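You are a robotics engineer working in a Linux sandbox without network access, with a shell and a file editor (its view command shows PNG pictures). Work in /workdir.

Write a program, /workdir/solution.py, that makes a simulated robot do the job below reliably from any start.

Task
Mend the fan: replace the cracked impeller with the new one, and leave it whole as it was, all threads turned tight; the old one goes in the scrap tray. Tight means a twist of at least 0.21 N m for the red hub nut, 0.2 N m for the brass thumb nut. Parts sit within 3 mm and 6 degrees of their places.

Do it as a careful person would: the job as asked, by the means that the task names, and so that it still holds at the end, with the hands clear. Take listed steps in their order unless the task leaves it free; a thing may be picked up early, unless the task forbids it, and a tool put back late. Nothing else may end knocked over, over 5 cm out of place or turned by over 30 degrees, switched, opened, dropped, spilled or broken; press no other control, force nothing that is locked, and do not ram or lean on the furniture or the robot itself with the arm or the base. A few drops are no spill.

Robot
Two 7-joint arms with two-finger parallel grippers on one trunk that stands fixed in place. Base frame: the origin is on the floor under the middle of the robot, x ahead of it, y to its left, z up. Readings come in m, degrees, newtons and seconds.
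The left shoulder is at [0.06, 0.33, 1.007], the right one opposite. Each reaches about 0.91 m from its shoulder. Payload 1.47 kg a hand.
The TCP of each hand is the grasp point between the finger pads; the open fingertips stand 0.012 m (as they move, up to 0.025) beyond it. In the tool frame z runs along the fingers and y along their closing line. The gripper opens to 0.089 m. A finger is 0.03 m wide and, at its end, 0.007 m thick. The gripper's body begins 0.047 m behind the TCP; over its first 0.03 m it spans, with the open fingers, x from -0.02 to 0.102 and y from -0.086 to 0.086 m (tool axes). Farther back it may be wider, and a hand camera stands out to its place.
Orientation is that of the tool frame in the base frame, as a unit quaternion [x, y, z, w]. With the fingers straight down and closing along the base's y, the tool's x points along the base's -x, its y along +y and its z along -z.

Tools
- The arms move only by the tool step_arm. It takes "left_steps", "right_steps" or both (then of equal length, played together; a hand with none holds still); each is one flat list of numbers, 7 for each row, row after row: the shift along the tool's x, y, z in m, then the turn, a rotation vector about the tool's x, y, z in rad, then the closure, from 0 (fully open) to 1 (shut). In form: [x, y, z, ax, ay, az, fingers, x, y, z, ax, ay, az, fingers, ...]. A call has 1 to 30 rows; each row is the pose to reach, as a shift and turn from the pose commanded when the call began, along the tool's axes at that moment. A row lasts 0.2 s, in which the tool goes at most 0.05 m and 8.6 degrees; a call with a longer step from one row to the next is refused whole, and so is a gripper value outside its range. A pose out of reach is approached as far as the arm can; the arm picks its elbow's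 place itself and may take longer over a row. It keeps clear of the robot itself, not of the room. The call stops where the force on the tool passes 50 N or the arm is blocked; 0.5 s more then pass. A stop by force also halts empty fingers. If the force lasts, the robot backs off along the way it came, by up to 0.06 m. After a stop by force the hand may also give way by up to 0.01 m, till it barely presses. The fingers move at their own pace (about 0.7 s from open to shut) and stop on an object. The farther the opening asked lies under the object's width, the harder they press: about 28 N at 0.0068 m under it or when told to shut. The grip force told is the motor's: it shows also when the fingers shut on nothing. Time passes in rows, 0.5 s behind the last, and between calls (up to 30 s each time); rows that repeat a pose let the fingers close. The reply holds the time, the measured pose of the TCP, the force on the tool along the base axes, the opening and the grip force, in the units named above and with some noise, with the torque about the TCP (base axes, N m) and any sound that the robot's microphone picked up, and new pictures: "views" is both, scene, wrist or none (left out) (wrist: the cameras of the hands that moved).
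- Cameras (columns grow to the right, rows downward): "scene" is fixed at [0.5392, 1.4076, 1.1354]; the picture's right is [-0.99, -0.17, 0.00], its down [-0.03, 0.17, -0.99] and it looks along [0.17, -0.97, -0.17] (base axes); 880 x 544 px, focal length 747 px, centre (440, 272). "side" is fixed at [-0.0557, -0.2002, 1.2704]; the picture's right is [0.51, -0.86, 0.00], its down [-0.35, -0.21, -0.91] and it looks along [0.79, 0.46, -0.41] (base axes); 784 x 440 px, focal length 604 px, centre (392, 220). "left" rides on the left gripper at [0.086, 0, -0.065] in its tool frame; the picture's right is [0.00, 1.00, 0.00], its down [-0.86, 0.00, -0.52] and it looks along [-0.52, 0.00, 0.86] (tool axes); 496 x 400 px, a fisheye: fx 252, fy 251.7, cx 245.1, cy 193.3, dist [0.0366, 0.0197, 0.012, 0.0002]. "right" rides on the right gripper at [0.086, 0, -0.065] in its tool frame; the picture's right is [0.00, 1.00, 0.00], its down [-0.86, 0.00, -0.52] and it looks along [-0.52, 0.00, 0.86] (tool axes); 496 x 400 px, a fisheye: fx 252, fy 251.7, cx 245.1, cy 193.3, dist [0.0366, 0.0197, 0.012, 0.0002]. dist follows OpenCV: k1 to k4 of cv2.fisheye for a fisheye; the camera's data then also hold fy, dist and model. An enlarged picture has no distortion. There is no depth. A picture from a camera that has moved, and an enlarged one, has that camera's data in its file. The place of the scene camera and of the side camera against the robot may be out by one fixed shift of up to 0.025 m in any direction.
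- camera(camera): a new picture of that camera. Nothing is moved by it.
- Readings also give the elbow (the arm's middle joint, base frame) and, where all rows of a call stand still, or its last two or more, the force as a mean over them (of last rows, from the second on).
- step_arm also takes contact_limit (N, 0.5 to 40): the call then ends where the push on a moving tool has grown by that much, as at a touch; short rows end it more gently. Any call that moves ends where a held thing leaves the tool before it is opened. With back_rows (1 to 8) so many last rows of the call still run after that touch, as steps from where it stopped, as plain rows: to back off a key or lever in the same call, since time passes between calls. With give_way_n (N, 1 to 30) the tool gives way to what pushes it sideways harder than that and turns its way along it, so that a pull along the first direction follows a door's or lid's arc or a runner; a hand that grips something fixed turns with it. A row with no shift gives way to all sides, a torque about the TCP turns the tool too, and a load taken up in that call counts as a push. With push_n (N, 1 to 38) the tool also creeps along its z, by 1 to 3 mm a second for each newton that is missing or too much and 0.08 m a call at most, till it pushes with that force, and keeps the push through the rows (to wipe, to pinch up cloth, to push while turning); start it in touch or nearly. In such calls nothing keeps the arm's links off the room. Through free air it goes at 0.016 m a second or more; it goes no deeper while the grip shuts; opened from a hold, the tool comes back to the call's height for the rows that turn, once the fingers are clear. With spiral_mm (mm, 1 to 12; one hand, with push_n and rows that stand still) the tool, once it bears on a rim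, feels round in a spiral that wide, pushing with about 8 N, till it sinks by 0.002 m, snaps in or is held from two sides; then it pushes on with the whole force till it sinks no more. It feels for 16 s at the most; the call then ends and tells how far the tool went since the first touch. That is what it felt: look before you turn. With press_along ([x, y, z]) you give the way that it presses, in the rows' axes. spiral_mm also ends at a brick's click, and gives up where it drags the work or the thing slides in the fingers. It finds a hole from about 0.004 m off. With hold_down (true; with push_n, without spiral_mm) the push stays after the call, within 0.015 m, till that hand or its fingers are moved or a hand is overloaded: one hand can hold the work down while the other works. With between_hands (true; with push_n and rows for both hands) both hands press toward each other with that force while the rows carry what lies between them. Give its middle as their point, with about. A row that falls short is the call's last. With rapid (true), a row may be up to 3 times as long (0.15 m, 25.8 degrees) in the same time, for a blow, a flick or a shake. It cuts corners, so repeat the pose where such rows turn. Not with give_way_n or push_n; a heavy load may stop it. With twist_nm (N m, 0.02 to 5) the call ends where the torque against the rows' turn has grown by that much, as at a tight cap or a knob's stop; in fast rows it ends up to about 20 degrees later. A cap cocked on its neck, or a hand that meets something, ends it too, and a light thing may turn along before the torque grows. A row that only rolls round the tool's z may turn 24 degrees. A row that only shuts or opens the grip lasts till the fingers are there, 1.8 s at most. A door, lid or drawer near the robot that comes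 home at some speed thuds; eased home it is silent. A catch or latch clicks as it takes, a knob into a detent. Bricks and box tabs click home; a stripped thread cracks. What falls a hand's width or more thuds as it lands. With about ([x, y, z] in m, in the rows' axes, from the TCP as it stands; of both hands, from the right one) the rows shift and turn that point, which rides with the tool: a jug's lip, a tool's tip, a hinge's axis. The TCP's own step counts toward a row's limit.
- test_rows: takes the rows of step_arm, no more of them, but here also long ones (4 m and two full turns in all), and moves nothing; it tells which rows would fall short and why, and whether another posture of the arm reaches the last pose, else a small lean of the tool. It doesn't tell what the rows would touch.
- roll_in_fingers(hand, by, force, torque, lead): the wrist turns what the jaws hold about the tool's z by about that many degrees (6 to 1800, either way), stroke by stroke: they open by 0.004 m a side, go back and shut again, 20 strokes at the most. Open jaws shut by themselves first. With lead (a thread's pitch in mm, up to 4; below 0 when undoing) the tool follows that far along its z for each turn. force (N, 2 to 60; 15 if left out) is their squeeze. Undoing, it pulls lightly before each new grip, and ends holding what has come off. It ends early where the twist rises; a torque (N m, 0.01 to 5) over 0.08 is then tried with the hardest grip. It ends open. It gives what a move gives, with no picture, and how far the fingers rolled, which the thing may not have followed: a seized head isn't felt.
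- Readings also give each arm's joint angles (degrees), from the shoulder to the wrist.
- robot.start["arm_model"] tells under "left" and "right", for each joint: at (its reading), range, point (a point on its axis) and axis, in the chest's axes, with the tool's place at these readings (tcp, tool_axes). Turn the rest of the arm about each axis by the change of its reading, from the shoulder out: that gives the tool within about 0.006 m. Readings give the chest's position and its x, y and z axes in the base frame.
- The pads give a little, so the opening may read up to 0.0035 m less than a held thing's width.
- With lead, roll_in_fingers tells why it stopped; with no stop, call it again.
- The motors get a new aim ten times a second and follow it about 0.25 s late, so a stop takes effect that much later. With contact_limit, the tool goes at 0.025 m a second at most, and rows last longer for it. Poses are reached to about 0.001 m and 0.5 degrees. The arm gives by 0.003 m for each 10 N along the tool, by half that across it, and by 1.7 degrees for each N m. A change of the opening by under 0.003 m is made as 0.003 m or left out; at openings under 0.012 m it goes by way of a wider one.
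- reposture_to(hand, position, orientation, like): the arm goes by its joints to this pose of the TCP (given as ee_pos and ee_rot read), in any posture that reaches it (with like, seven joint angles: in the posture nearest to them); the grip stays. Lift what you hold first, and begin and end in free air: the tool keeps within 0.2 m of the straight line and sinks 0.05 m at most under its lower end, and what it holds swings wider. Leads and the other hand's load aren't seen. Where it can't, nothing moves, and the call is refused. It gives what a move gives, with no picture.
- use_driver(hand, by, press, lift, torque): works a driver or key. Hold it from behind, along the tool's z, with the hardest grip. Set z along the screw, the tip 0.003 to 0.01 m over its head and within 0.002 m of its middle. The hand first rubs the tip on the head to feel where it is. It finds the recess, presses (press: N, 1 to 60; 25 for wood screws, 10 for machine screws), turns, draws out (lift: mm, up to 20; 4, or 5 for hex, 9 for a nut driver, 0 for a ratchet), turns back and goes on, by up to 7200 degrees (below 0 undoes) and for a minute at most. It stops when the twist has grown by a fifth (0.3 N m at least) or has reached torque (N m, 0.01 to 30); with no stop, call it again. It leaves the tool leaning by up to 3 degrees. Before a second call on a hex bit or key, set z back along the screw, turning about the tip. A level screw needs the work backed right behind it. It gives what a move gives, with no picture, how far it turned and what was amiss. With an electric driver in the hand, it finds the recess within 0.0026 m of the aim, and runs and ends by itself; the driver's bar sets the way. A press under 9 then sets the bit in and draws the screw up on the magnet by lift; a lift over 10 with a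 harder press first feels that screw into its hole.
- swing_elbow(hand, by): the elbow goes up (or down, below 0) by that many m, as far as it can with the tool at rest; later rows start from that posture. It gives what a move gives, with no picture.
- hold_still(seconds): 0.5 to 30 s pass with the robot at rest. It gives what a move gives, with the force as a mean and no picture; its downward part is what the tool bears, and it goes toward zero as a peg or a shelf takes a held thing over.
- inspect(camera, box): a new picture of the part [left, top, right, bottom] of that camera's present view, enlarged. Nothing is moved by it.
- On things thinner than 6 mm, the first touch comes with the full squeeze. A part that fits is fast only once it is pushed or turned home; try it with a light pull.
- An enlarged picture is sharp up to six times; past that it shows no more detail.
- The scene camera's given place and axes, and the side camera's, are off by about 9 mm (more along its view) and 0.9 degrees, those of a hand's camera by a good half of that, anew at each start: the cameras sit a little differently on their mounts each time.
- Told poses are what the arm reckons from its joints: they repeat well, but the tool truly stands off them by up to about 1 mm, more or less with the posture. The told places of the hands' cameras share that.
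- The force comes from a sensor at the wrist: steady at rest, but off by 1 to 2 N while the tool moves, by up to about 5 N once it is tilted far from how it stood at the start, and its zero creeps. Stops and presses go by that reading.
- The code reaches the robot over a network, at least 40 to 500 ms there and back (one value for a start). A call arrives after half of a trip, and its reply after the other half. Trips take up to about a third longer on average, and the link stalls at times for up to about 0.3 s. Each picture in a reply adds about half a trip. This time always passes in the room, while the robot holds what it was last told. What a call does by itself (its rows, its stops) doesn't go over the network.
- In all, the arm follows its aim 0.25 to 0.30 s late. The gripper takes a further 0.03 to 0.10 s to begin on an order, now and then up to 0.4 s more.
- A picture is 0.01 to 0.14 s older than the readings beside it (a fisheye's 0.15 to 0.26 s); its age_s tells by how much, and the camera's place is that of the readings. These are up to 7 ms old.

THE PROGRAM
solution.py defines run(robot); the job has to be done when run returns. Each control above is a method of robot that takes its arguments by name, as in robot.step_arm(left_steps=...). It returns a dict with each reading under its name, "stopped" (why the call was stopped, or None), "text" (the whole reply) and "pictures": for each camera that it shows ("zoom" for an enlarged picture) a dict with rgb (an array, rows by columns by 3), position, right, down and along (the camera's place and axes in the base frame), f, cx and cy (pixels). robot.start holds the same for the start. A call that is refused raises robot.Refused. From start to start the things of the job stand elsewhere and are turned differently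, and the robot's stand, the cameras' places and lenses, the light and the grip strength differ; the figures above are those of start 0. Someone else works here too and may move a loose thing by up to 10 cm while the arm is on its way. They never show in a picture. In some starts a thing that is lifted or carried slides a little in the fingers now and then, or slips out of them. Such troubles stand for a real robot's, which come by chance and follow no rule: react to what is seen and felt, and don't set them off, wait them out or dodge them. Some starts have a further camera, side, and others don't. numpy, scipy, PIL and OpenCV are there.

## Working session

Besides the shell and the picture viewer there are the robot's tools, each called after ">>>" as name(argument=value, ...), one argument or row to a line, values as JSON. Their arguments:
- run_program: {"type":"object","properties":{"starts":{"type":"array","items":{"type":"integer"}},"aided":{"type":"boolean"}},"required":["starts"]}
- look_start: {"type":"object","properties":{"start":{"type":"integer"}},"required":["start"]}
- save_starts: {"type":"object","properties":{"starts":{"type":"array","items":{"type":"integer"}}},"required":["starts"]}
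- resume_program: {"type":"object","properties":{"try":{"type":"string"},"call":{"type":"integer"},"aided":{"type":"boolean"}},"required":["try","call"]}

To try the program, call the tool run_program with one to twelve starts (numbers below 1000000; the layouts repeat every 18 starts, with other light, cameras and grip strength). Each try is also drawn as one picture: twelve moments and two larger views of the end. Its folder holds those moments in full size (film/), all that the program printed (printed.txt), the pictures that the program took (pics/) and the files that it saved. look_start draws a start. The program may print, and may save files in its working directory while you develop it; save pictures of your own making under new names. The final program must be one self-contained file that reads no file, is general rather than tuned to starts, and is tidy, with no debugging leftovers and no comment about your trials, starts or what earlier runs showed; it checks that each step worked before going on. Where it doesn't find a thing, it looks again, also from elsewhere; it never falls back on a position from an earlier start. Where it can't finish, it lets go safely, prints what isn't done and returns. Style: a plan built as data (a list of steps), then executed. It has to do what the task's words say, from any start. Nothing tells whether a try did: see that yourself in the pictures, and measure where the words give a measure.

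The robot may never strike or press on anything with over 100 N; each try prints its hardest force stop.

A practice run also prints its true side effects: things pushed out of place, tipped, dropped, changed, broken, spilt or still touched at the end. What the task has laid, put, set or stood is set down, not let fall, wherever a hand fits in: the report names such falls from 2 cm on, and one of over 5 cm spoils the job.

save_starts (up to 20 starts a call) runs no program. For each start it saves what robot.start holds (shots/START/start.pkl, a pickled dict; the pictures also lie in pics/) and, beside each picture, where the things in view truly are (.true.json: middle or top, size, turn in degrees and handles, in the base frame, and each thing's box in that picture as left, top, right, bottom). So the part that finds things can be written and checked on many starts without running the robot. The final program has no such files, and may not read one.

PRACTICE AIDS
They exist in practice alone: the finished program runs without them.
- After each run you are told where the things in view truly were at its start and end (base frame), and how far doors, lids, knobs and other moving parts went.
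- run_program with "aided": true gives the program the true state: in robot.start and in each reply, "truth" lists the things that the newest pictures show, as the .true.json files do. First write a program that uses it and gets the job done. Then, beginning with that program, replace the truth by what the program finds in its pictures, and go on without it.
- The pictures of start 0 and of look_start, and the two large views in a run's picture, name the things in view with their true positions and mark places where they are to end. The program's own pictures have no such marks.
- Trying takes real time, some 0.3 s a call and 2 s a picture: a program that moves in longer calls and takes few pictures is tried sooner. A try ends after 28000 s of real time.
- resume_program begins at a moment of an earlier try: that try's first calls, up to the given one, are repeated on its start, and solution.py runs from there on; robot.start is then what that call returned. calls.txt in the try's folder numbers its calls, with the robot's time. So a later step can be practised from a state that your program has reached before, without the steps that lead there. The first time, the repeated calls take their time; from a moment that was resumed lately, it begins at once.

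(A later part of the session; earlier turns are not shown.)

```bash
cd /workdir && ls && wc -l src/*.py && cat src/a_head.py src/b_vision.py
```

```text
dev
pics
runs
shots
solution.py
src
start0
  154 src/a_head.py
  260 src/b_vision.py
  264 src/c_hand.py
  540 src/d_job.py
 1218 total
"""Mend the fan: swap the cracked impeller for the new one and screw everything tight again.

The left hand does the work, guided by its own camera. The right hand takes the cracked impeller over where the
scrap tray is too far for the left one. Lengths are in metres, angles in degrees and places in the base frame.
"""
from dataclasses import dataclass
from typing import Callable, Optional

import cv2
import numpy as np
from scipy.ndimage import distance_transform_edt, gaussian_filter1d, label, maximum_filter
from scipy.optimize import least_squares
from scipy.spatial.transform import Rotation

UP = np.array([0.0, 0.0, 1.0])
BENCH = 0.74
TRAVEL = BENCH + 0.2            # at this height of the TCP, whatever is held clears the fan

BASE_RADIUS = 0.134             # the fan's base plate, to its corners
FRAME_RADIUS = 0.1              # its posts and all that is on them
POST_CIRCLE = 0.084
STUD = ((0.002,), BENCH + 0.132)        # marks: the radii of their edges, and their height
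SHOULDER = ((0.006,), BENCH + 0.116)
SHAFT = ((0.003,), BENCH + 0.102)
WIRE_RINGS = (0.033, 0.047, 0.061, 0.073)
EYELET_RINGS = (0.009,)
EYELET_DEPTH = 0.016            # under the top of the guard's knob
TRAY_SIDE, TRAY_RIM, TRAY_FLOOR = 0.17, BENCH + 0.03, BENCH + 0.004

FULL_OPENING = 0.089
FINGERTIP = 0.0245              # beyond the TCP, when the fingers are nearly shut
GRIP_HEIGHT = 0.012             # of the TCP over the top of a part: the fingertips reach about as far under it
TURNING_HEIGHT = 0.0135         # over the top of a seated nut: the fingertips stay clear of what it sits on
CAMERA_PLACE = np.array([0.086, 0.0, -0.065])
CAMERA_AXES = np.array([[0.0, -0.8562, -0.5167], [1.0, 0.0, 0.0], [0.0, -0.5167, 0.8562]])
CAMERA_DOUBT = 0.024            # how far a camera may be from its told place
WRIST_RANGE = 141               # the last joint is used this far to either side
ROLL_STEP = 23.5
CLEARING = 0.06                 # a part is lifted and lowered straight for this far
UPRIGHT_REACH = 0.68            # from the shoulder, for turning a nut
LEAN_AT_FAN = 30                # with more lean, the gripper's body would come near the posts
REST_POSTURE = [-21, 0, 0, 100, 0, 90, 0]


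class Trouble(Exception):
    """A step did not work out; it may be tried again."""


def wrap(angle, period=360):
    return (angle + period / 2) % period - period / 2


def heading(angle):
    """Level unit vectors at angles from the base's x."""
    return np.stack([np.cos(np.radians(angle)), np.sin(np.radians(angle)), np.zeros_like(angle, float)], -1)


def bearing(vector):
    return np.degrees(np.arctan2(vector[1], vector[0]))


def apart(a, b):
    """The distance between places as seen from above."""
    return np.linalg.norm((a - b)[..., :2], axis=-1)


def at_height(point, z):
    return np.array([point[0], point[1], z])


def orientation(yaw, lean=0.0):
    """The tool's axes: its camera side toward the yaw, its fingers down and leaning that way."""
    return Rotation.from_euler("ZXY", [yaw, 180, lean], degrees=True).as_matrix()


def turned(angle, axis=UP):
    return Rotation.from_rotvec(np.radians(angle) * axis).as_matrix()


# ---------------------------------------------------------------------------------------------------- the parts

def hue_of(wanted, saturation):
    """A paint: a function that tells from 0 to 1 how much colours are like it."""
    def paint(colours):
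        hue, purity, value = np.moveaxis(cv2.cvtColor(np.clip(colours / 255, 0, 1), cv2.COLOR_RGB2HSV), -1, 0)
        return (np.exp(-(wrap(hue - wanted) / 18) ** 4) * np.clip((purity - saturation) / 0.15, 0, 1)
                * np.clip(value / 0.06 - 1, 0, 1))
    return paint


BRASS, RED, TAN = hue_of(42, 0.45), hue_of(3, 0.3), hue_of(38, 0.18)


def white(colours):
    return np.sqrt(np.clip(colours.min(-1) / 255, 0, 1))


def dark_wire(colours):
    return cv2.morphologyEx(np.log(np.maximum(colours.max(-1), 10)), cv2.MORPH_BLACKHAT, np.ones((5, 5)))


def disc(r, angle):
    """Patterns tell, round a part's middle, where to compare its paint and with what."""
    return r < 0.028, r < 0.013


def blades(r, angle):
    return (r > 0.028) & (r < 0.058), np.exp(5j * angle)


def wires(r, angle):
    return (r > 0.026) & (r < 0.08), sum(np.exp(-((r - radius) / 0.002) ** 2) for radius in WIRE_RINGS)


@dataclass(frozen=True)
class Kind:
    """What is known about a sort of part."""
    rings: tuple                # radii of the edges on its top face
    width: float                # between the fingers
    height: float
    radius: float               # over all
    seat: float                 # height of its top when it is in place on the fan
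    pin: tuple                  # the tip of what it goes on
    pattern: Callable
    depth: float                # of the pattern under the top
    symmetry: float = 1.0       # the turn after which it looks the same
    pitch: float = 0.0
    thread: float = 0.0         # how far it rises before it is free
    tight: float = 0.0          # N m


THUMB_NUT = Kind((0.012, 0.00415), 0.025, 0.015, 0.0125, BENCH + 0.135, STUD, disc, 0.004,
                 pitch=0.001, thread=0.006, tight=0.2)
HUB_NUT = Kind((0.01345, 0.00518), 0.028, 0.015, 0.014, BENCH + 0.103, SHAFT, disc, 0.004,
               pitch=0.00125, thread=0.007, tight=0.21)
IMPELLER = Kind((0.01655, 0.0058), 0.034, 0.028, 0.063, BENCH + 0.088, SHAFT, blades, 0.02, symmetry=72)
GUARD = Kind((0.018,), 0.038, 0.02, 0.093, BENCH + 0.136, STUD, wires, 0.018, symmetry=120)
COLLAR = Kind((0.012,), 0.024, 0.0, 0.012, BENCH + 0.06, SHAFT, disc, 0.0)


@dataclass(eq=False)
class Part:
    """One part, and what was last learnt about it."""
    name: str
    kind: Kind
    paint: Callable
    mounted: bool = True
    post: Optional[int] = None          # the post that it belongs on; None for the middle of the fan
    top: Optional[np.ndarray] = None    # the middle of its top face
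    spin: float = 0.0                   # its turn about the vertical
    spot: Optional[np.ndarray] = None   # where it is to wait on the bench
    fallen: bool = False                # it has slipped out of the fingers and has not been seen since


# ------------------------------------------------------------------------------------------------------ seeing

class View:
    """A picture together with the place and axes of the camera that took it."""

    def __init__(self, picture, origin, axes, gains):
        self.picture, self.origin, self.axes = picture, origin, axes
        self.rgb = (picture["rgb"] * gains).astype(np.float32)

    def pixels(self, points):
        return project(self.picture, (points - self.origin) @ self.axes)

    def colours(self, points):
        """The colours at a two-dimensional array of points, and which of them are in view."""
        uv = np.clip(self.pixels(points), -9, 9999).astype(np.float32)
        rows, columns = self.rgb.shape[:2]
        seen = (uv[..., 0] > 1) & (uv[..., 0] < columns - 2) & (uv[..., 1] > 1) & (uv[..., 1] < rows - 2)
        return cv2.remap(self.rgb, uv[..., 0], uv[..., 1], cv2.INTER_CUBIC, borderMode=cv2.BORDER_REPLICATE), seen

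    def along(self, point, z):
        """Where the line of sight through a point meets a height."""
        return self.origin + (point - self.origin) * (z - self.origin[2]) / (point[2] - self.origin[2])


def project(lens, local):
    """The pixels of points that are given in the camera's axes."""
    x, y, z = np.moveaxis(local, -1, 0)
    if lens.get("model") == "fisheye":
        off = np.hypot(x, y) + 1e-12
        angle = np.minimum(np.arctan2(off, z), 1.5)
        scale = angle * np.polyval([*lens["dist"][::-1], 1], angle ** 2) / off
    else:
        scale = 1 / np.maximum(z, 1e-6)
    return np.stack([lens["cx"] + lens["f"] * x * scale, lens["cy"] + lens.get("fy", lens["f"]) * y * scale], -1)


def plane_grid(centre, half, cell, frame=np.eye(3)):
    steps = np.arange(-round(half / cell), round(half / cell) + 1) * cell
    return centre + steps[:, None, None] * frame[:, 0] + steps[None, :, None] * frame[:, 1]


def polar_grid(radius, cell):
    steps = np.arange(-int(radius / cell) - 2, int(radius / cell) + 3) * cell
    field = steps[:, None] + 1j * steps[None, :]
    return np.abs(field), np.angle(field)


def correlate(image, kernel):
    if np.iscomplexobj(kernel):
        return correlate(image, kernel.real) + 1j * correlate(image, kernel.imag)
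    return cv2.filter2D(image.astype(np.float32), -1, kernel.astype(np.float32), borderType=cv2.BORDER_CONSTANT)


def best_cell(scores):
    return np.unravel_index(np.argmax(scores), scores.shape)


def rises(view, guess, spread):
    """Heights over and under a guess, so close together that a thing has the right size at one of them."""
    steps = int(np.ceil(spread / (0.025 * (view.origin[2] - guess[2]))))
    return np.linspace(-spread, spread, 2 * steps + 1)


def pattern_matches(view, part, guess, reach, spread=0.0, cell=0.002):
    """The places within reach of a guess that look most like the top of a part, each with a score and a phase."""
    kind, found = part.kind, []
    window, pattern = kind.pattern(*polar_grid(kind.radius + 0.02, cell))
    weights = window / window.sum()
    pattern = pattern - np.sum(pattern * weights)
    for rise in rises(view, guess, spread):
        grid = plane_grid(guess + (rise - kind.depth) * UP, reach + kind.radius + 0.02, cell)
        colours, seen = view.colours(grid)
        paint = part.paint(colours)
        variance = np.maximum(correlate(paint ** 2, weights) - correlate(paint, weights) ** 2, 0) + 0.03 ** 2
        match = correlate(paint, pattern * weights) / np.sqrt(variance * np.sum(np.abs(pattern) ** 2 * weights))
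        scores = np.abs(match) if np.iscomplexobj(match) else match
        scores = scores * (correlate(seen, weights) > 0.7) * (apart(grid, guess) <= reach)
        peaks = np.argwhere((scores == maximum_filter(scores, int(0.03 / cell))) & (scores > 0.2))
        found += [(scores[i, j], grid[i, j] + kind.depth * UP, np.angle(match[i, j], deg=True)) for i, j in peaks]
    return sorted(found, key=lambda entry: -entry[0])


def ring_scores(colours, seen, radii, cell):
    """For each cell, how well edges run along circles round it: 1 at best, 0 by chance."""
    smooth = cv2.GaussianBlur(np.sqrt(np.maximum(colours, 0)), (0, 0), 1.0)
    gx, gy = np.gradient(smooth, axis=(0, 1))
    xx, yy, xy = (gx * gx).sum(-1), (gy * gy).sum(-1), (gx * gy).sum(-1)
    energy = xx + yy
    weight = seen / (energy + 3 * np.median(energy[seen]) + 1e-4) if seen.any() else seen * 0.0
    r, angle = polar_grid(max(radii) + 2 * cell, cell)
    rings = [np.exp(-0.5 * ((r - radius) / (0.7 * cell)) ** 2) for radius in radii]
    kernel = sum(ring / ring.sum() for ring in rings) / len(rings)
    return (correlate((xx - yy) * weight, kernel * np.cos(2 * angle))
            + correlate(2 * xy * weight, kernel * np.sin(2 * angle)))


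def search_rings(view, guess, radii, reach, spread=0.0, frame=np.eye(3)):
    """The best score and middle for circles within reach of a guess, up to a spread higher or lower."""
    cell = max(min(max(radii) / 45, min(radii) / 12), 0.00015, reach / 150)
    found = []
    for rise in rises(view, guess, spread):
        centre = view.along(guess, guess[2] + rise)
        near = reach + np.linalg.norm(centre - guess - rise * UP)
        grid = plane_grid(centre, near + max(radii) + 4 * cell, cell, frame)
        scores = ring_scores(*view.colours(grid), radii, cell) * (np.linalg.norm(grid - centre, axis=-1) <= near)
        found.append((float(scores.max()), grid[best_cell(scores)]))
    return max(found, key=lambda entry: entry[0])


def ring_edges(view, centre, radius, frame, window):
    """Points of the sharpest edge near a circle, one for each of many directions, and their weights."""
    outward = heading(np.arange(360)) @ frame.T
    step = 0.00004
    offsets = np.arange(-round(window / step) - 6, round(window / step) + 7) * step
    colours, seen = view.colours(centre + outward[:, None] * (radius + offsets)[None, :, None])
    colours = np.sqrt(np.maximum(colours, 0)).reshape(72, 5, -1, 3).mean(1)
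    slope = np.linalg.norm(gaussian_filter1d(colours, 2.0, axis=1, order=1), axis=-1)[:, 5:-5]
    offsets = offsets[5:-5]
    peaks = (slope[:, 1:-1] >= slope[:, :-2]) & (slope[:, 1:-1] > slope[:, 2:])
    rating = peaks * np.sqrt(slope[:, 1:-1]) * np.exp(-0.5 * (offsets[1:-1] / (0.6 * window)) ** 2)
    rows, best = np.arange(72), rating.argmax(1) + 1
    before, top, after = slope[rows, best - 1], slope[rows, best], slope[rows, best + 1]
    found = offsets[best] + step * 0.5 * (before - after) / np.minimum(before - 2 * top + after, -1e-9)
    good = (rating.max(1) > 0) & (top > 0.015) & seen.reshape(72, -1).all(1)
    return (centre + outward[2::5] * (radius + found)[:, None])[good], np.minimum(top[good] / 0.1, 1)


def fit_rings(view, centre, radii, frame=np.eye(3), hinge=None):
    """Fit circles of known size to their edges: the share of edge found, their middle and their frame.

    With a hinge (a unit vector) their plane may also turn about that direction. A chamfer shows two edges, so the
    fit begins at several distances.
    """
    return max((refine_rings(view, centre + (centre - view.origin) * farther, radii, frame, hinge)
                for farther in (0.0, 0.03, -0.03)), key=lambda entry: entry[0])


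def refine_rings(view, centre, radii, frame, hinge):
    share = 0.0
    for window in (0.0006, 0.0004, 0.00025):
        edges = [ring_edges(view, centre, radius, frame, window) for radius in radii]
        sights = np.vstack([points for points, _ in edges]) - view.origin
        weights = np.concatenate([weight for _, weight in edges])
        wanted = np.concatenate([np.full(len(points), radius) for (points, _), radius in zip(edges, radii)])
        if len(sights) < 20:
            return 0.0, centre, frame

        def pose(x):
            return centre + x[:3] / 1000, frame if hinge is None else turned(5 * x[3], hinge) @ frame

        def misses(x):
            middle, axes = pose(x)
            hits = view.origin + sights * ((middle - view.origin) @ axes[:, 2] / (sights @ axes[:, 2]))[:, None]
            return (np.linalg.norm(hits - middle, axis=1) - wanted) * 1000

        best = least_squares(lambda x: np.r_[misses(x) * weights, 0.01 * x], np.zeros(4), loss="cauchy",
                             f_scale=window * 250).x
        share = np.sum(np.abs(misses(best)) < 0.09) / (72 * len(radii))
        centre, frame = pose(best)
    return share, centre, frame


def fit_guard(view, top, frame):
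    """Fit the guard to its dark wires: the share of wire found, its top and its frame (x toward an eyelet)."""
    round_about, spokes = np.arange(5.0, 360, 10), np.arange(0.0, 360, 60)
    stations = (0.038, 0.042, 0.052, 0.056, 0.065, 0.069)
    points = np.vstack([r * heading(round_about) for r in WIRE_RINGS] + [r * heading(spokes) for r in stations])
    runs = np.vstack([heading(round_about + 90)] * len(WIRE_RINGS) + [heading(spokes)] * len(stations))
    points = points - GUARD.depth * UP
    offsets = np.arange(-45, 46) * 0.0002
    share = 0.0
    for window in (0.005, 0.003, 0.002, 0.001):
        places = top + points @ frame.T
        across = np.cross(runs @ frame.T, places - view.origin)
        across /= np.linalg.norm(across, axis=1)[:, None]
        colours, seen = view.colours(places[:, None] + across[:, None] * offsets[None, :, None])
        light = np.log(np.maximum(colours.max(-1), 10))
        beside = np.minimum(np.roll(light, 14, 1), np.roll(light, -14, 1))
        within = np.maximum(np.roll(light, 5, 1), np.roll(light, -5, 1))
        contrast = gaussian_filter1d(np.clip(beside - within, 0, 0.6), 3, axis=1) * (np.abs(offsets) <= window)
        good = (contrast.max(1) > 0.12) & seen.all(1)
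        found = places + across * offsets[contrast.argmax(1)][:, None]

        def pose(x):
            return top + x[:3] / 1000, Rotation.from_rotvec(x[3:] / 60).as_matrix() @ frame

        def misses(x):
            middle, axes = pose(x)
            return np.sum((middle + points @ axes.T - found) * across, axis=1)[good] * 1000

        best = least_squares(lambda x: np.r_[misses(x), 0.03 * x], np.zeros(6), loss="cauchy", f_scale=window * 250).x
        share = np.sum(np.abs(misses(best)) < 0.5) / len(points)
        top, frame = pose(best)
    return share, top, frame


def triangle_spin(view, centre, marks):
    """The turn, from 0 to 120 degrees, at which three marks lie evenly on the posts' circle."""
    cell, scores = 0.0005, np.zeros(360)
    for radii, z in marks:
        grid = plane_grid(at_height(centre, z), 0.102, cell)
        near = maximum_filter(ring_scores(*view.colours(grid), radii, cell), 7)
        cells = np.round(len(grid) // 2 + heading(np.arange(360)) * POST_CIRCLE / cell).astype(int)
        scores = np.maximum(scores, near[cells[:, 0], cells[:, 1]])
    return float(np.argmax(gaussian_filter1d(scores.reshape(3, 120).sum(0), 1.5, mode="wrap")))


def outline(view, part, guess, reach):
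    """The box round a part's paint near a guess: its middle, its sides and the bearing of the short one; or None."""
    grid = plane_grid(guess, reach + part.kind.radius, 0.0005)
    colours, seen = view.colours(grid)
    patches, count = label(cv2.morphologyEx(np.uint8(seen & (part.paint(colours) > 0.3)), cv2.MORPH_CLOSE,
                                            np.ones((7, 7))))
    points = [grid[patches == number] for number in range(1, count + 1) if np.sum(patches == number) > 600]
    if not points:
        return None
    nearest = min(points, key=lambda patch: apart(patch.mean(0), guess))
    middle, sides, angle = cv2.minAreaRect(np.float32(nearest[:, :2]))
    return at_height(middle, guess[2]), np.sort(sides), angle + 90 * (sides[0] > sides[1])


def match_tray(view, guess, reach):
    """The share of the tray that is seen and its middle, from the square that holds most red and least bench."""
    cell = 0.002
    grid = plane_grid(at_height(guess, TRAY_RIM), reach + TRAY_SIDE, cell)
    colours, seen = view.colours(grid)
    red = RED(colours)
    hidden = np.maximum(TAN(colours), colours.max(-1) < 45)
    evidence = (red - (1 - red) * (1 - hidden)) * seen
    r, angle = polar_grid(TRAY_SIDE * 0.75, cell)
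    found = []
    for turn in np.radians(np.arange(0, 90, 3)):
        square = r * np.maximum(np.abs(np.cos(angle - turn)), np.abs(np.sin(angle - turn))) < TRAY_SIDE / 2
        scores = correlate(evidence, square / square.sum()) * (apart(grid, guess) <= reach)
        found.append((float(scores.max()), grid[best_cell(scores)]))
    return max(found, key=lambda entry: entry[0])


def bare_bench(views, fan, foremost):
    """A grid of places on the bench, and which of them some view shows bare. Its front edge lies before an x."""
    cell = 0.0025
    grid = plane_grid(np.array([0.55, 0.15, BENCH]), 0.55, cell)
    samples = [view.colours(grid) for view in views]
    shades = np.array([cv2.GaussianBlur(np.log(np.maximum(colours, 5)), (0, 0), 1.3) for colours, _ in samples])
    near = np.array([seen & (apart(grid, view.origin) < 0.4) for view, (_, seen) in zip(views, samples)])
    round_fan = (np.abs(apart(grid, fan) - 0.19) < 0.04) & (grid[..., 0] > foremost)
    unusual = shades - np.median(shades[near & round_fan], axis=0)
    brightness = unusual.mean(-1)
    forward, sideways = (np.linalg.norm(slope, axis=-1) for slope in np.gradient(shades, axis=(1, 2)))
    bare = (near & (np.abs(brightness) < 0.45) & (np.ptp(unusual, axis=-1) < 0.13)
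            & (np.hypot(forward, sideways) < 0.04)).any(0)

    ahead = near & np.array([np.abs(grid[..., 1] - view.origin[1]) < 0.11 for view in views])
    edge = np.sum(np.minimum(forward, 0.03) * ahead, axis=(0, 2)) / np.maximum(ahead.sum((0, 2)), 1)
    lines = grid[(edge > 0.016) & (grid[:, 0, 0] < foremost), 0, 0]
    patches, _ = label(bare & (grid[..., 0] > (lines.max() if len(lines) else foremost)))
    beside_fan = np.bincount(patches[round_fan], minlength=patches.max() + 1) > 0.05 * round_fan.sum()
    return grid[::2, ::2], (beside_fan[patches] & (patches > 0))[::2, ::2]
```

```bash
cd /workdir && cat src/c_hand.py
```

```text
# ------------------------------------------------------------------------------------------------------ moving

@dataclass
class Load:
    """How a part sits in the fingers."""
    part: Part
    offset: np.ndarray          # its top in the tool's axes
    lean: float                 # the tool's lean at which the part is upright
    spin: float                 # its turn less the tool's yaw


class Hand:
    """One arm with its gripper and camera."""

    def __init__(self, robot, side):
        self.robot, self.side = robot, side
        self.shoulder = np.add(robot.start["chest position"], [0.06, 0.33 if side == "left" else -0.33, 0.0])
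        model = robot.start["arm_model"][side]
        self.wrist_sense = -np.sign(np.dot(model["axis"][-1], model["tool_axes"][2]))
        self.load = None
        self.correction = np.zeros(6)
        self.calibrated = False
        self.read(robot.start)
        self.opening = self.width
        self.lens = robot.camera(camera=side)["pictures"][side]
        shades = np.log(self.lens["rgb"].reshape(-1, 3) + 10.0)
        self.gains = np.exp(-np.median(shades - shades.mean(1, keepdims=True), axis=0))

    def read(self, reply):
        self.tcp = np.array(reply[self.side + "_ee_pos"])
        self.axes = Rotation.from_quat(reply[self.side + "_ee_rot"]).as_matrix()
        self.yaw = bearing(self.axes[:, 1]) + 90
        self.lean = np.degrees(np.arcsin(self.axes[2, 0]))
        self.width = reply[self.side + "_width"]
        self.twist = reply[self.side + "_wrist_torque"][2]      # against a clockwise turn
        self.upper_arm = reply[self.side + "_joint angles"][2]                      # its roll, which drifts
        self.wrist = reply[self.side + "_joint angles"][-1] * self.wrist_sense      # grows with the yaw

    def outward(self, point):
        """The yaw at which the wrist is in the middle of its range."""
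        return bearing(point - self.shoulder)

    def reach(self, z, lean=0.0):
        """How far from the shoulder, seen from above, the TCP gets with ease."""
        rise = z + 0.247 * np.cos(np.radians(lean)) - self.shoulder[2]
        return 0.076 + np.sqrt(0.635 ** 2 - rise ** 2) + 0.247 * np.sin(np.radians(lean))

    def lean_for(self, point):
        """The least outward lean that brings a point, and the way up from it, within reach."""
        distance = apart(point, self.shoulder)
        return next((lean for lean in range(45) if distance <= self.reach(point[2] + CLEARING, lean)), 45)

    def over(self, point, lean=0.0, z=TRAVEL):
        """The place above a point, or the nearest one within reach."""
        share = min(1.0, self.reach(z, lean) / apart(point, self.shoulder))
        return at_height(self.shoulder + (point - self.shoulder) * share, z)

    def row(self, shift=(0, 0, 0), turn=(0, 0, 0)):
        return [*shift, *turn, float(np.clip(1 - self.opening / FULL_OPENING, 0, 1))]

    def play(self, rows, **feel):
        """Run rows. Tells whether they ended at what was to be felt; any other stop is a trouble."""
        reply = self.robot.step_arm(**{self.side + "_steps": np.ravel(rows).tolist()}, views="none", **feel)
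        self.read(reply)
        if self.load and self.width < self.load.part.kind.width - 0.008:
            part = self.load.part
            part.top, part.fallen, self.load = self.load_top(), True, None
            raise Trouble(f"the {part.name} slipped out of the fingers")
        if reply["stopped"] and not feel:
            raise Trouble(f"the {self.side} arm was stopped: {reply['stopped']}")
        return bool(reply["stopped"])

    def go(self, point, yaw=None, lean=None, pace=0.04, slack=0.003, **feel):
        """Move the TCP along a straight line, by a pace for each row. Tells whether it ended at a touch."""
        yaw, lean = self.yaw if yaw is None else yaw, self.lean if lean is None else lean
        for _ in range(8):
            now = self.outward(self.tcp) + self.wrist
            now += wrap(self.yaw - now)
            turn = self.outward(point) + wrap(yaw - self.outward(point)) - now
            count = int(max(np.linalg.norm(point - self.tcp) / pace, np.hypot(turn, lean - self.lean) / 7.5)) + 1
            rows = []
            for share in np.minimum(np.arange(1, min(count + 2, 28)) / count, 1):
                axes = orientation(now + turn * share, self.lean + (lean - self.lean) * share)
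                rows.append(self.row((point - self.tcp) * share @ self.axes,
                                     Rotation.from_matrix(self.axes.T @ axes).as_rotvec()))
            if self.play(rows, **feel):
                return True
            if count <= len(rows) and np.linalg.norm(point - self.tcp) < slack and abs(wrap(yaw - self.yaw)) < 2:
                return False
        raise Trouble(f"the {self.side} arm does not reach {np.round(point, 3)}")

    def rise(self):
        if self.tcp[2] < TRAVEL - 0.004:
            self.go(self.over(self.tcp, self.lean))

    def travel(self, point, yaw=None, lean=0.0, z=TRAVEL):
        """Go up, then across to above a point."""
        if abs(self.upper_arm) > 75:
            self.rest()
        self.rise()
        self.go(self.over(point, lean, z), self.outward(point) if yaw is None else yaw, lean)

    def rest(self):
        """Get out of the way, high up and to the side, and unwind the shoulder there."""
        place = at_height(self.shoulder + [0.42, 0.16 * np.sign(self.shoulder[1]), 0.0], 1.12)
        self.rise()
        self.go(place, self.outward(place), 0.0)
        if abs(self.upper_arm) > 25:
            self.read(self.robot.reposture_to(hand=self.side, position=place.tolist(), like=REST_POSTURE,
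                                              orientation=Rotation.from_matrix(self.axes).as_quat().tolist()))

    def fingers(self, opening):
        self.opening = opening
        self.play([self.row()])

    def grip(self, part):
        self.fingers(0.0)
        if abs(self.width - part.kind.width) > 0.003:
            raise Trouble(f"the fingers did not shut on the {part.name}")
        self.load = Load(part, (part.top - self.tcp) @ self.axes * [1, 0, 1], self.lean, part.spin - self.yaw)

    def lift(self):
        """Pull the gripped part up gently. Tells whether it came free."""
        start = self.tcp
        return not (self.go(start + 0.004 * UP, pace=0.001, contact_limit=4)
                    or self.go(start + (CLEARING - GRIP_HEIGHT) * UP, pace=0.004, contact_limit=6))

    def release(self, kind):
        self.load = None
        self.fingers(kind.width + 0.01)

    def load_top(self):
        return self.tcp + self.axes @ self.load.offset

    def tcp_for(self, top, yaw):
        """Where the TCP has to be for the held part to stand upright with its top at a place."""
        return top - orientation(yaw, self.load.lean) @ self.load.offset

    def carry(self, top, yaw, **feel):
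        return self.go(self.tcp_for(top, yaw), yaw, self.load.lean, **feel)

    def lower(self, top, yaw, force):
        """Lower the held part till it bears. Tells how far its top then is over the place."""
        if not self.carry(top + 0.005 * UP, yaw, pace=0.003, contact_limit=force):
            self.carry(top - 0.006 * UP, yaw, pace=0.0015, contact_limit=force)
        return self.load_top()[2] - top[2]

    def feel_in(self, top):
        """Feel round for the pin that the held part bears on. Tells how far its top then is over the place."""
        self.play([self.row()] * 3, push_n=8, spiral_mm=3, press_along=(-UP @ self.axes).tolist())
        return self.load_top()[2] - top[2]

    def regrip(self, kind, wrist, z):
        """Open the fingers, roll the wrist to an angle, go to a height and shut them again."""
        turn, sink = self.wrist - wrist, self.tcp[2] - z
        count = int(abs(turn) / ROLL_STEP) + 1
        self.opening = kind.width + 0.009
        rows = [self.row((0, 0, sink * share), (0, 0, np.radians(turn) * share))
                for share in np.arange(count + 1) / count]
        self.opening = 0.0
        self.play(rows + [self.row(rows[-1][:3], rows[-1][3:6])])
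        if abs(self.width - kind.width) > 0.003:
            raise Trouble("the fingers did not shut on the nut")

    def roll(self, turn, pitch, step=ROLL_STEP, **feel):
        """Turn what is gripped, clockwise from above, following its thread. Tells whether a twist ended it."""
        count = int(np.ceil(abs(turn) / step))
        return self.play([self.row((0, 0, pitch * angle / 360), (0, 0, np.radians(angle)))
                          for angle in turn * np.arange(1, count + 1) / count], **feel)

    def view(self, picture, tcp=None, correction=None):
        """A picture with its camera's true pose: the told one, corrected for how it sits on its mount."""
        tcp, correction = self.tcp if tcp is None else tcp, self.correction if correction is None else correction
        told = np.column_stack([picture["right"], picture["down"], picture["along"]])
        origin = tcp + told @ CAMERA_AXES.T @ (CAMERA_PLACE + correction[:3])
        return View(picture, origin, told @ Rotation.from_rotvec(correction[3:]).as_matrix(), self.gains)

    def glance(self):
        return self.view(self.robot.camera(camera=self.side)["pictures"][self.side])

    def look(self, point, radius):
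        """An enlarged view of a level circle."""
        rim = (point + radius * heading(np.arange(0, 360, 30)) - self.tcp) @ self.axes
        pixels = project(self.lens, (rim - CAMERA_PLACE - self.correction[:3]) @ CAMERA_AXES)
        size = np.array(self.lens["rgb"].shape[1::-1]) - 1
        half = np.clip(np.ptp(pixels, axis=0).max() / 2 + 6, 40, size.min() / 2)
        middle = np.clip((pixels.min(0) + pixels.max(0)) / 2, half, size - half)
        box = [int(edge) for edge in (*(middle - half), *(middle + half))]
        return self.view(self.robot.inspect(camera=self.side, box=box)["pictures"]["zoom"])

    def measure(self, radii, guess, reach, spread):
        """The view and the middle of level circles near a guess, or None. Their size tells their height."""
        for _ in range(2):
            view = self.look(guess, max(radii) + reach + spread)
            score, guess = search_rings(view, guess, radii, reach, spread)
            if score < 0.45 / np.sqrt(len(radii)):
                return None
            if reach <= 0.006:
                break
            reach, spread = 0.003, min(spread, 0.004)
        share, centre, _ = fit_rings(view, guess, radii)
        outermost, _ = search_rings(view, centre, radii[:1], 0.0005)
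        return (view, centre) if share > 0.55 and outermost > 0.15 else None

    def sight(self, radii, guess, reach=0.005, spread=0.0):
        """The middle of level circles near a guess, at the guess's height if that agrees with their size."""
        found = self.measure(radii, guess, reach, spread if self.calibrated else CAMERA_DOUBT)
        if found is None:
            return None
        view, centre = found
        agrees = abs(centre[2] - guess[2]) < (view.origin[2] - guess[2]) * 0.00014 / max(radii)
        return view.along(centre, guess[2]) if agrees else centre

    def calibrate(self, radii, target):
        """Learn how the camera sits on its mount, from many sides of circles whose height is known."""
        z, outward, guess, sightings = target[2], self.outward(target), target, []
        for turn, back, side, rise in ((0, 0.06, 0, 0), (0, 0.03, 0.06, 0), (0, 0.03, -0.06, 0), (120, 0, 0, 0),
                                       (0, 0, 0, -0.035), (-120, 0, 0, 0), (0, 0, 0, 0.08)):
            place = target - back * heading(outward) + side * heading(outward + 90)
            self.go(self.over(place, z=TRAVEL + rise), outward + turn, 0.0)
            found = self.measure(radii, guess, 0.02, CAMERA_DOUBT)
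            if found:
                view, centre = found
                sightings.append((view.picture, self.tcp, (centre - view.origin) @ view.axes))
                guess = at_height(centre, z)
        if len(sightings) < 6:
            raise Trouble(f"the {self.side} camera lost sight of its target")

        def misses(x):
            errors = []
            for picture, tcp, local in sightings:
                told = dict(picture, rgb=np.zeros((1, 1, 3)))
                view = self.view(told, tcp, x[:6] * [1, 1, 1, 10, 10, 10] / 1000)
                centre, truth = view.origin + view.axes @ local, at_height(target, z) + np.r_[x[6:], 0] / 1000
                errors.append([*(view.along(centre, z) - truth)[:2], (centre[2] - z) * 0.03 / (view.origin[2] - z)])
            return np.ravel(errors) * 1000

        best = least_squares(lambda x: np.r_[misses(x), 0.03 * x[:3], 0.3 * x[3:6]], np.zeros(8)).x
        if np.abs(misses(best)).max() > 1.0:
            raise Trouble(f"the views of the {self.side} camera disagree")
        self.correction, self.calibrated = best[:6] * [1, 1, 1, 10, 10, 10] / 1000, True

    def check_load(self):
        """See how the held part sits in the fingers by now. Tells whether it was made out."""
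        load, kind, hinge = self.load, self.load.part.kind, self.axes[:, 1]
        guess = self.load_top()
        view = self.look(guess, kind.radius + 0.006 if kind is GUARD else kind.width / 2 + 0.01)
        upright = self.axes @ orientation(self.yaw, load.lean).T @ turned(self.yaw + load.spin)
        for tilt in (0, -8, 8, -16, 16, -26, 26):
            frame = turned(tilt, hinge) @ upright
            if kind is GUARD:
                share, top, frame = max((fit_guard(view, guess - sink * UP, frame) for sink in (0, 0.004, 0.008)),
                                        key=lambda entry: entry[0])
            else:
                _, top = search_rings(view, guess - 0.003 * UP, kind.rings, 0.007, 0.006, frame)
                share, top, frame = fit_rings(view, top, kind.rings, frame, hinge)
            if share > 0.45:
                load.offset = (top - self.tcp) @ self.axes
                load.lean = np.degrees(np.arcsin(frame[:, 2] @ self.axes[:, 0]))
                load.spin = bearing(frame[:, 0]) - self.yaw
                return True
        return False
```

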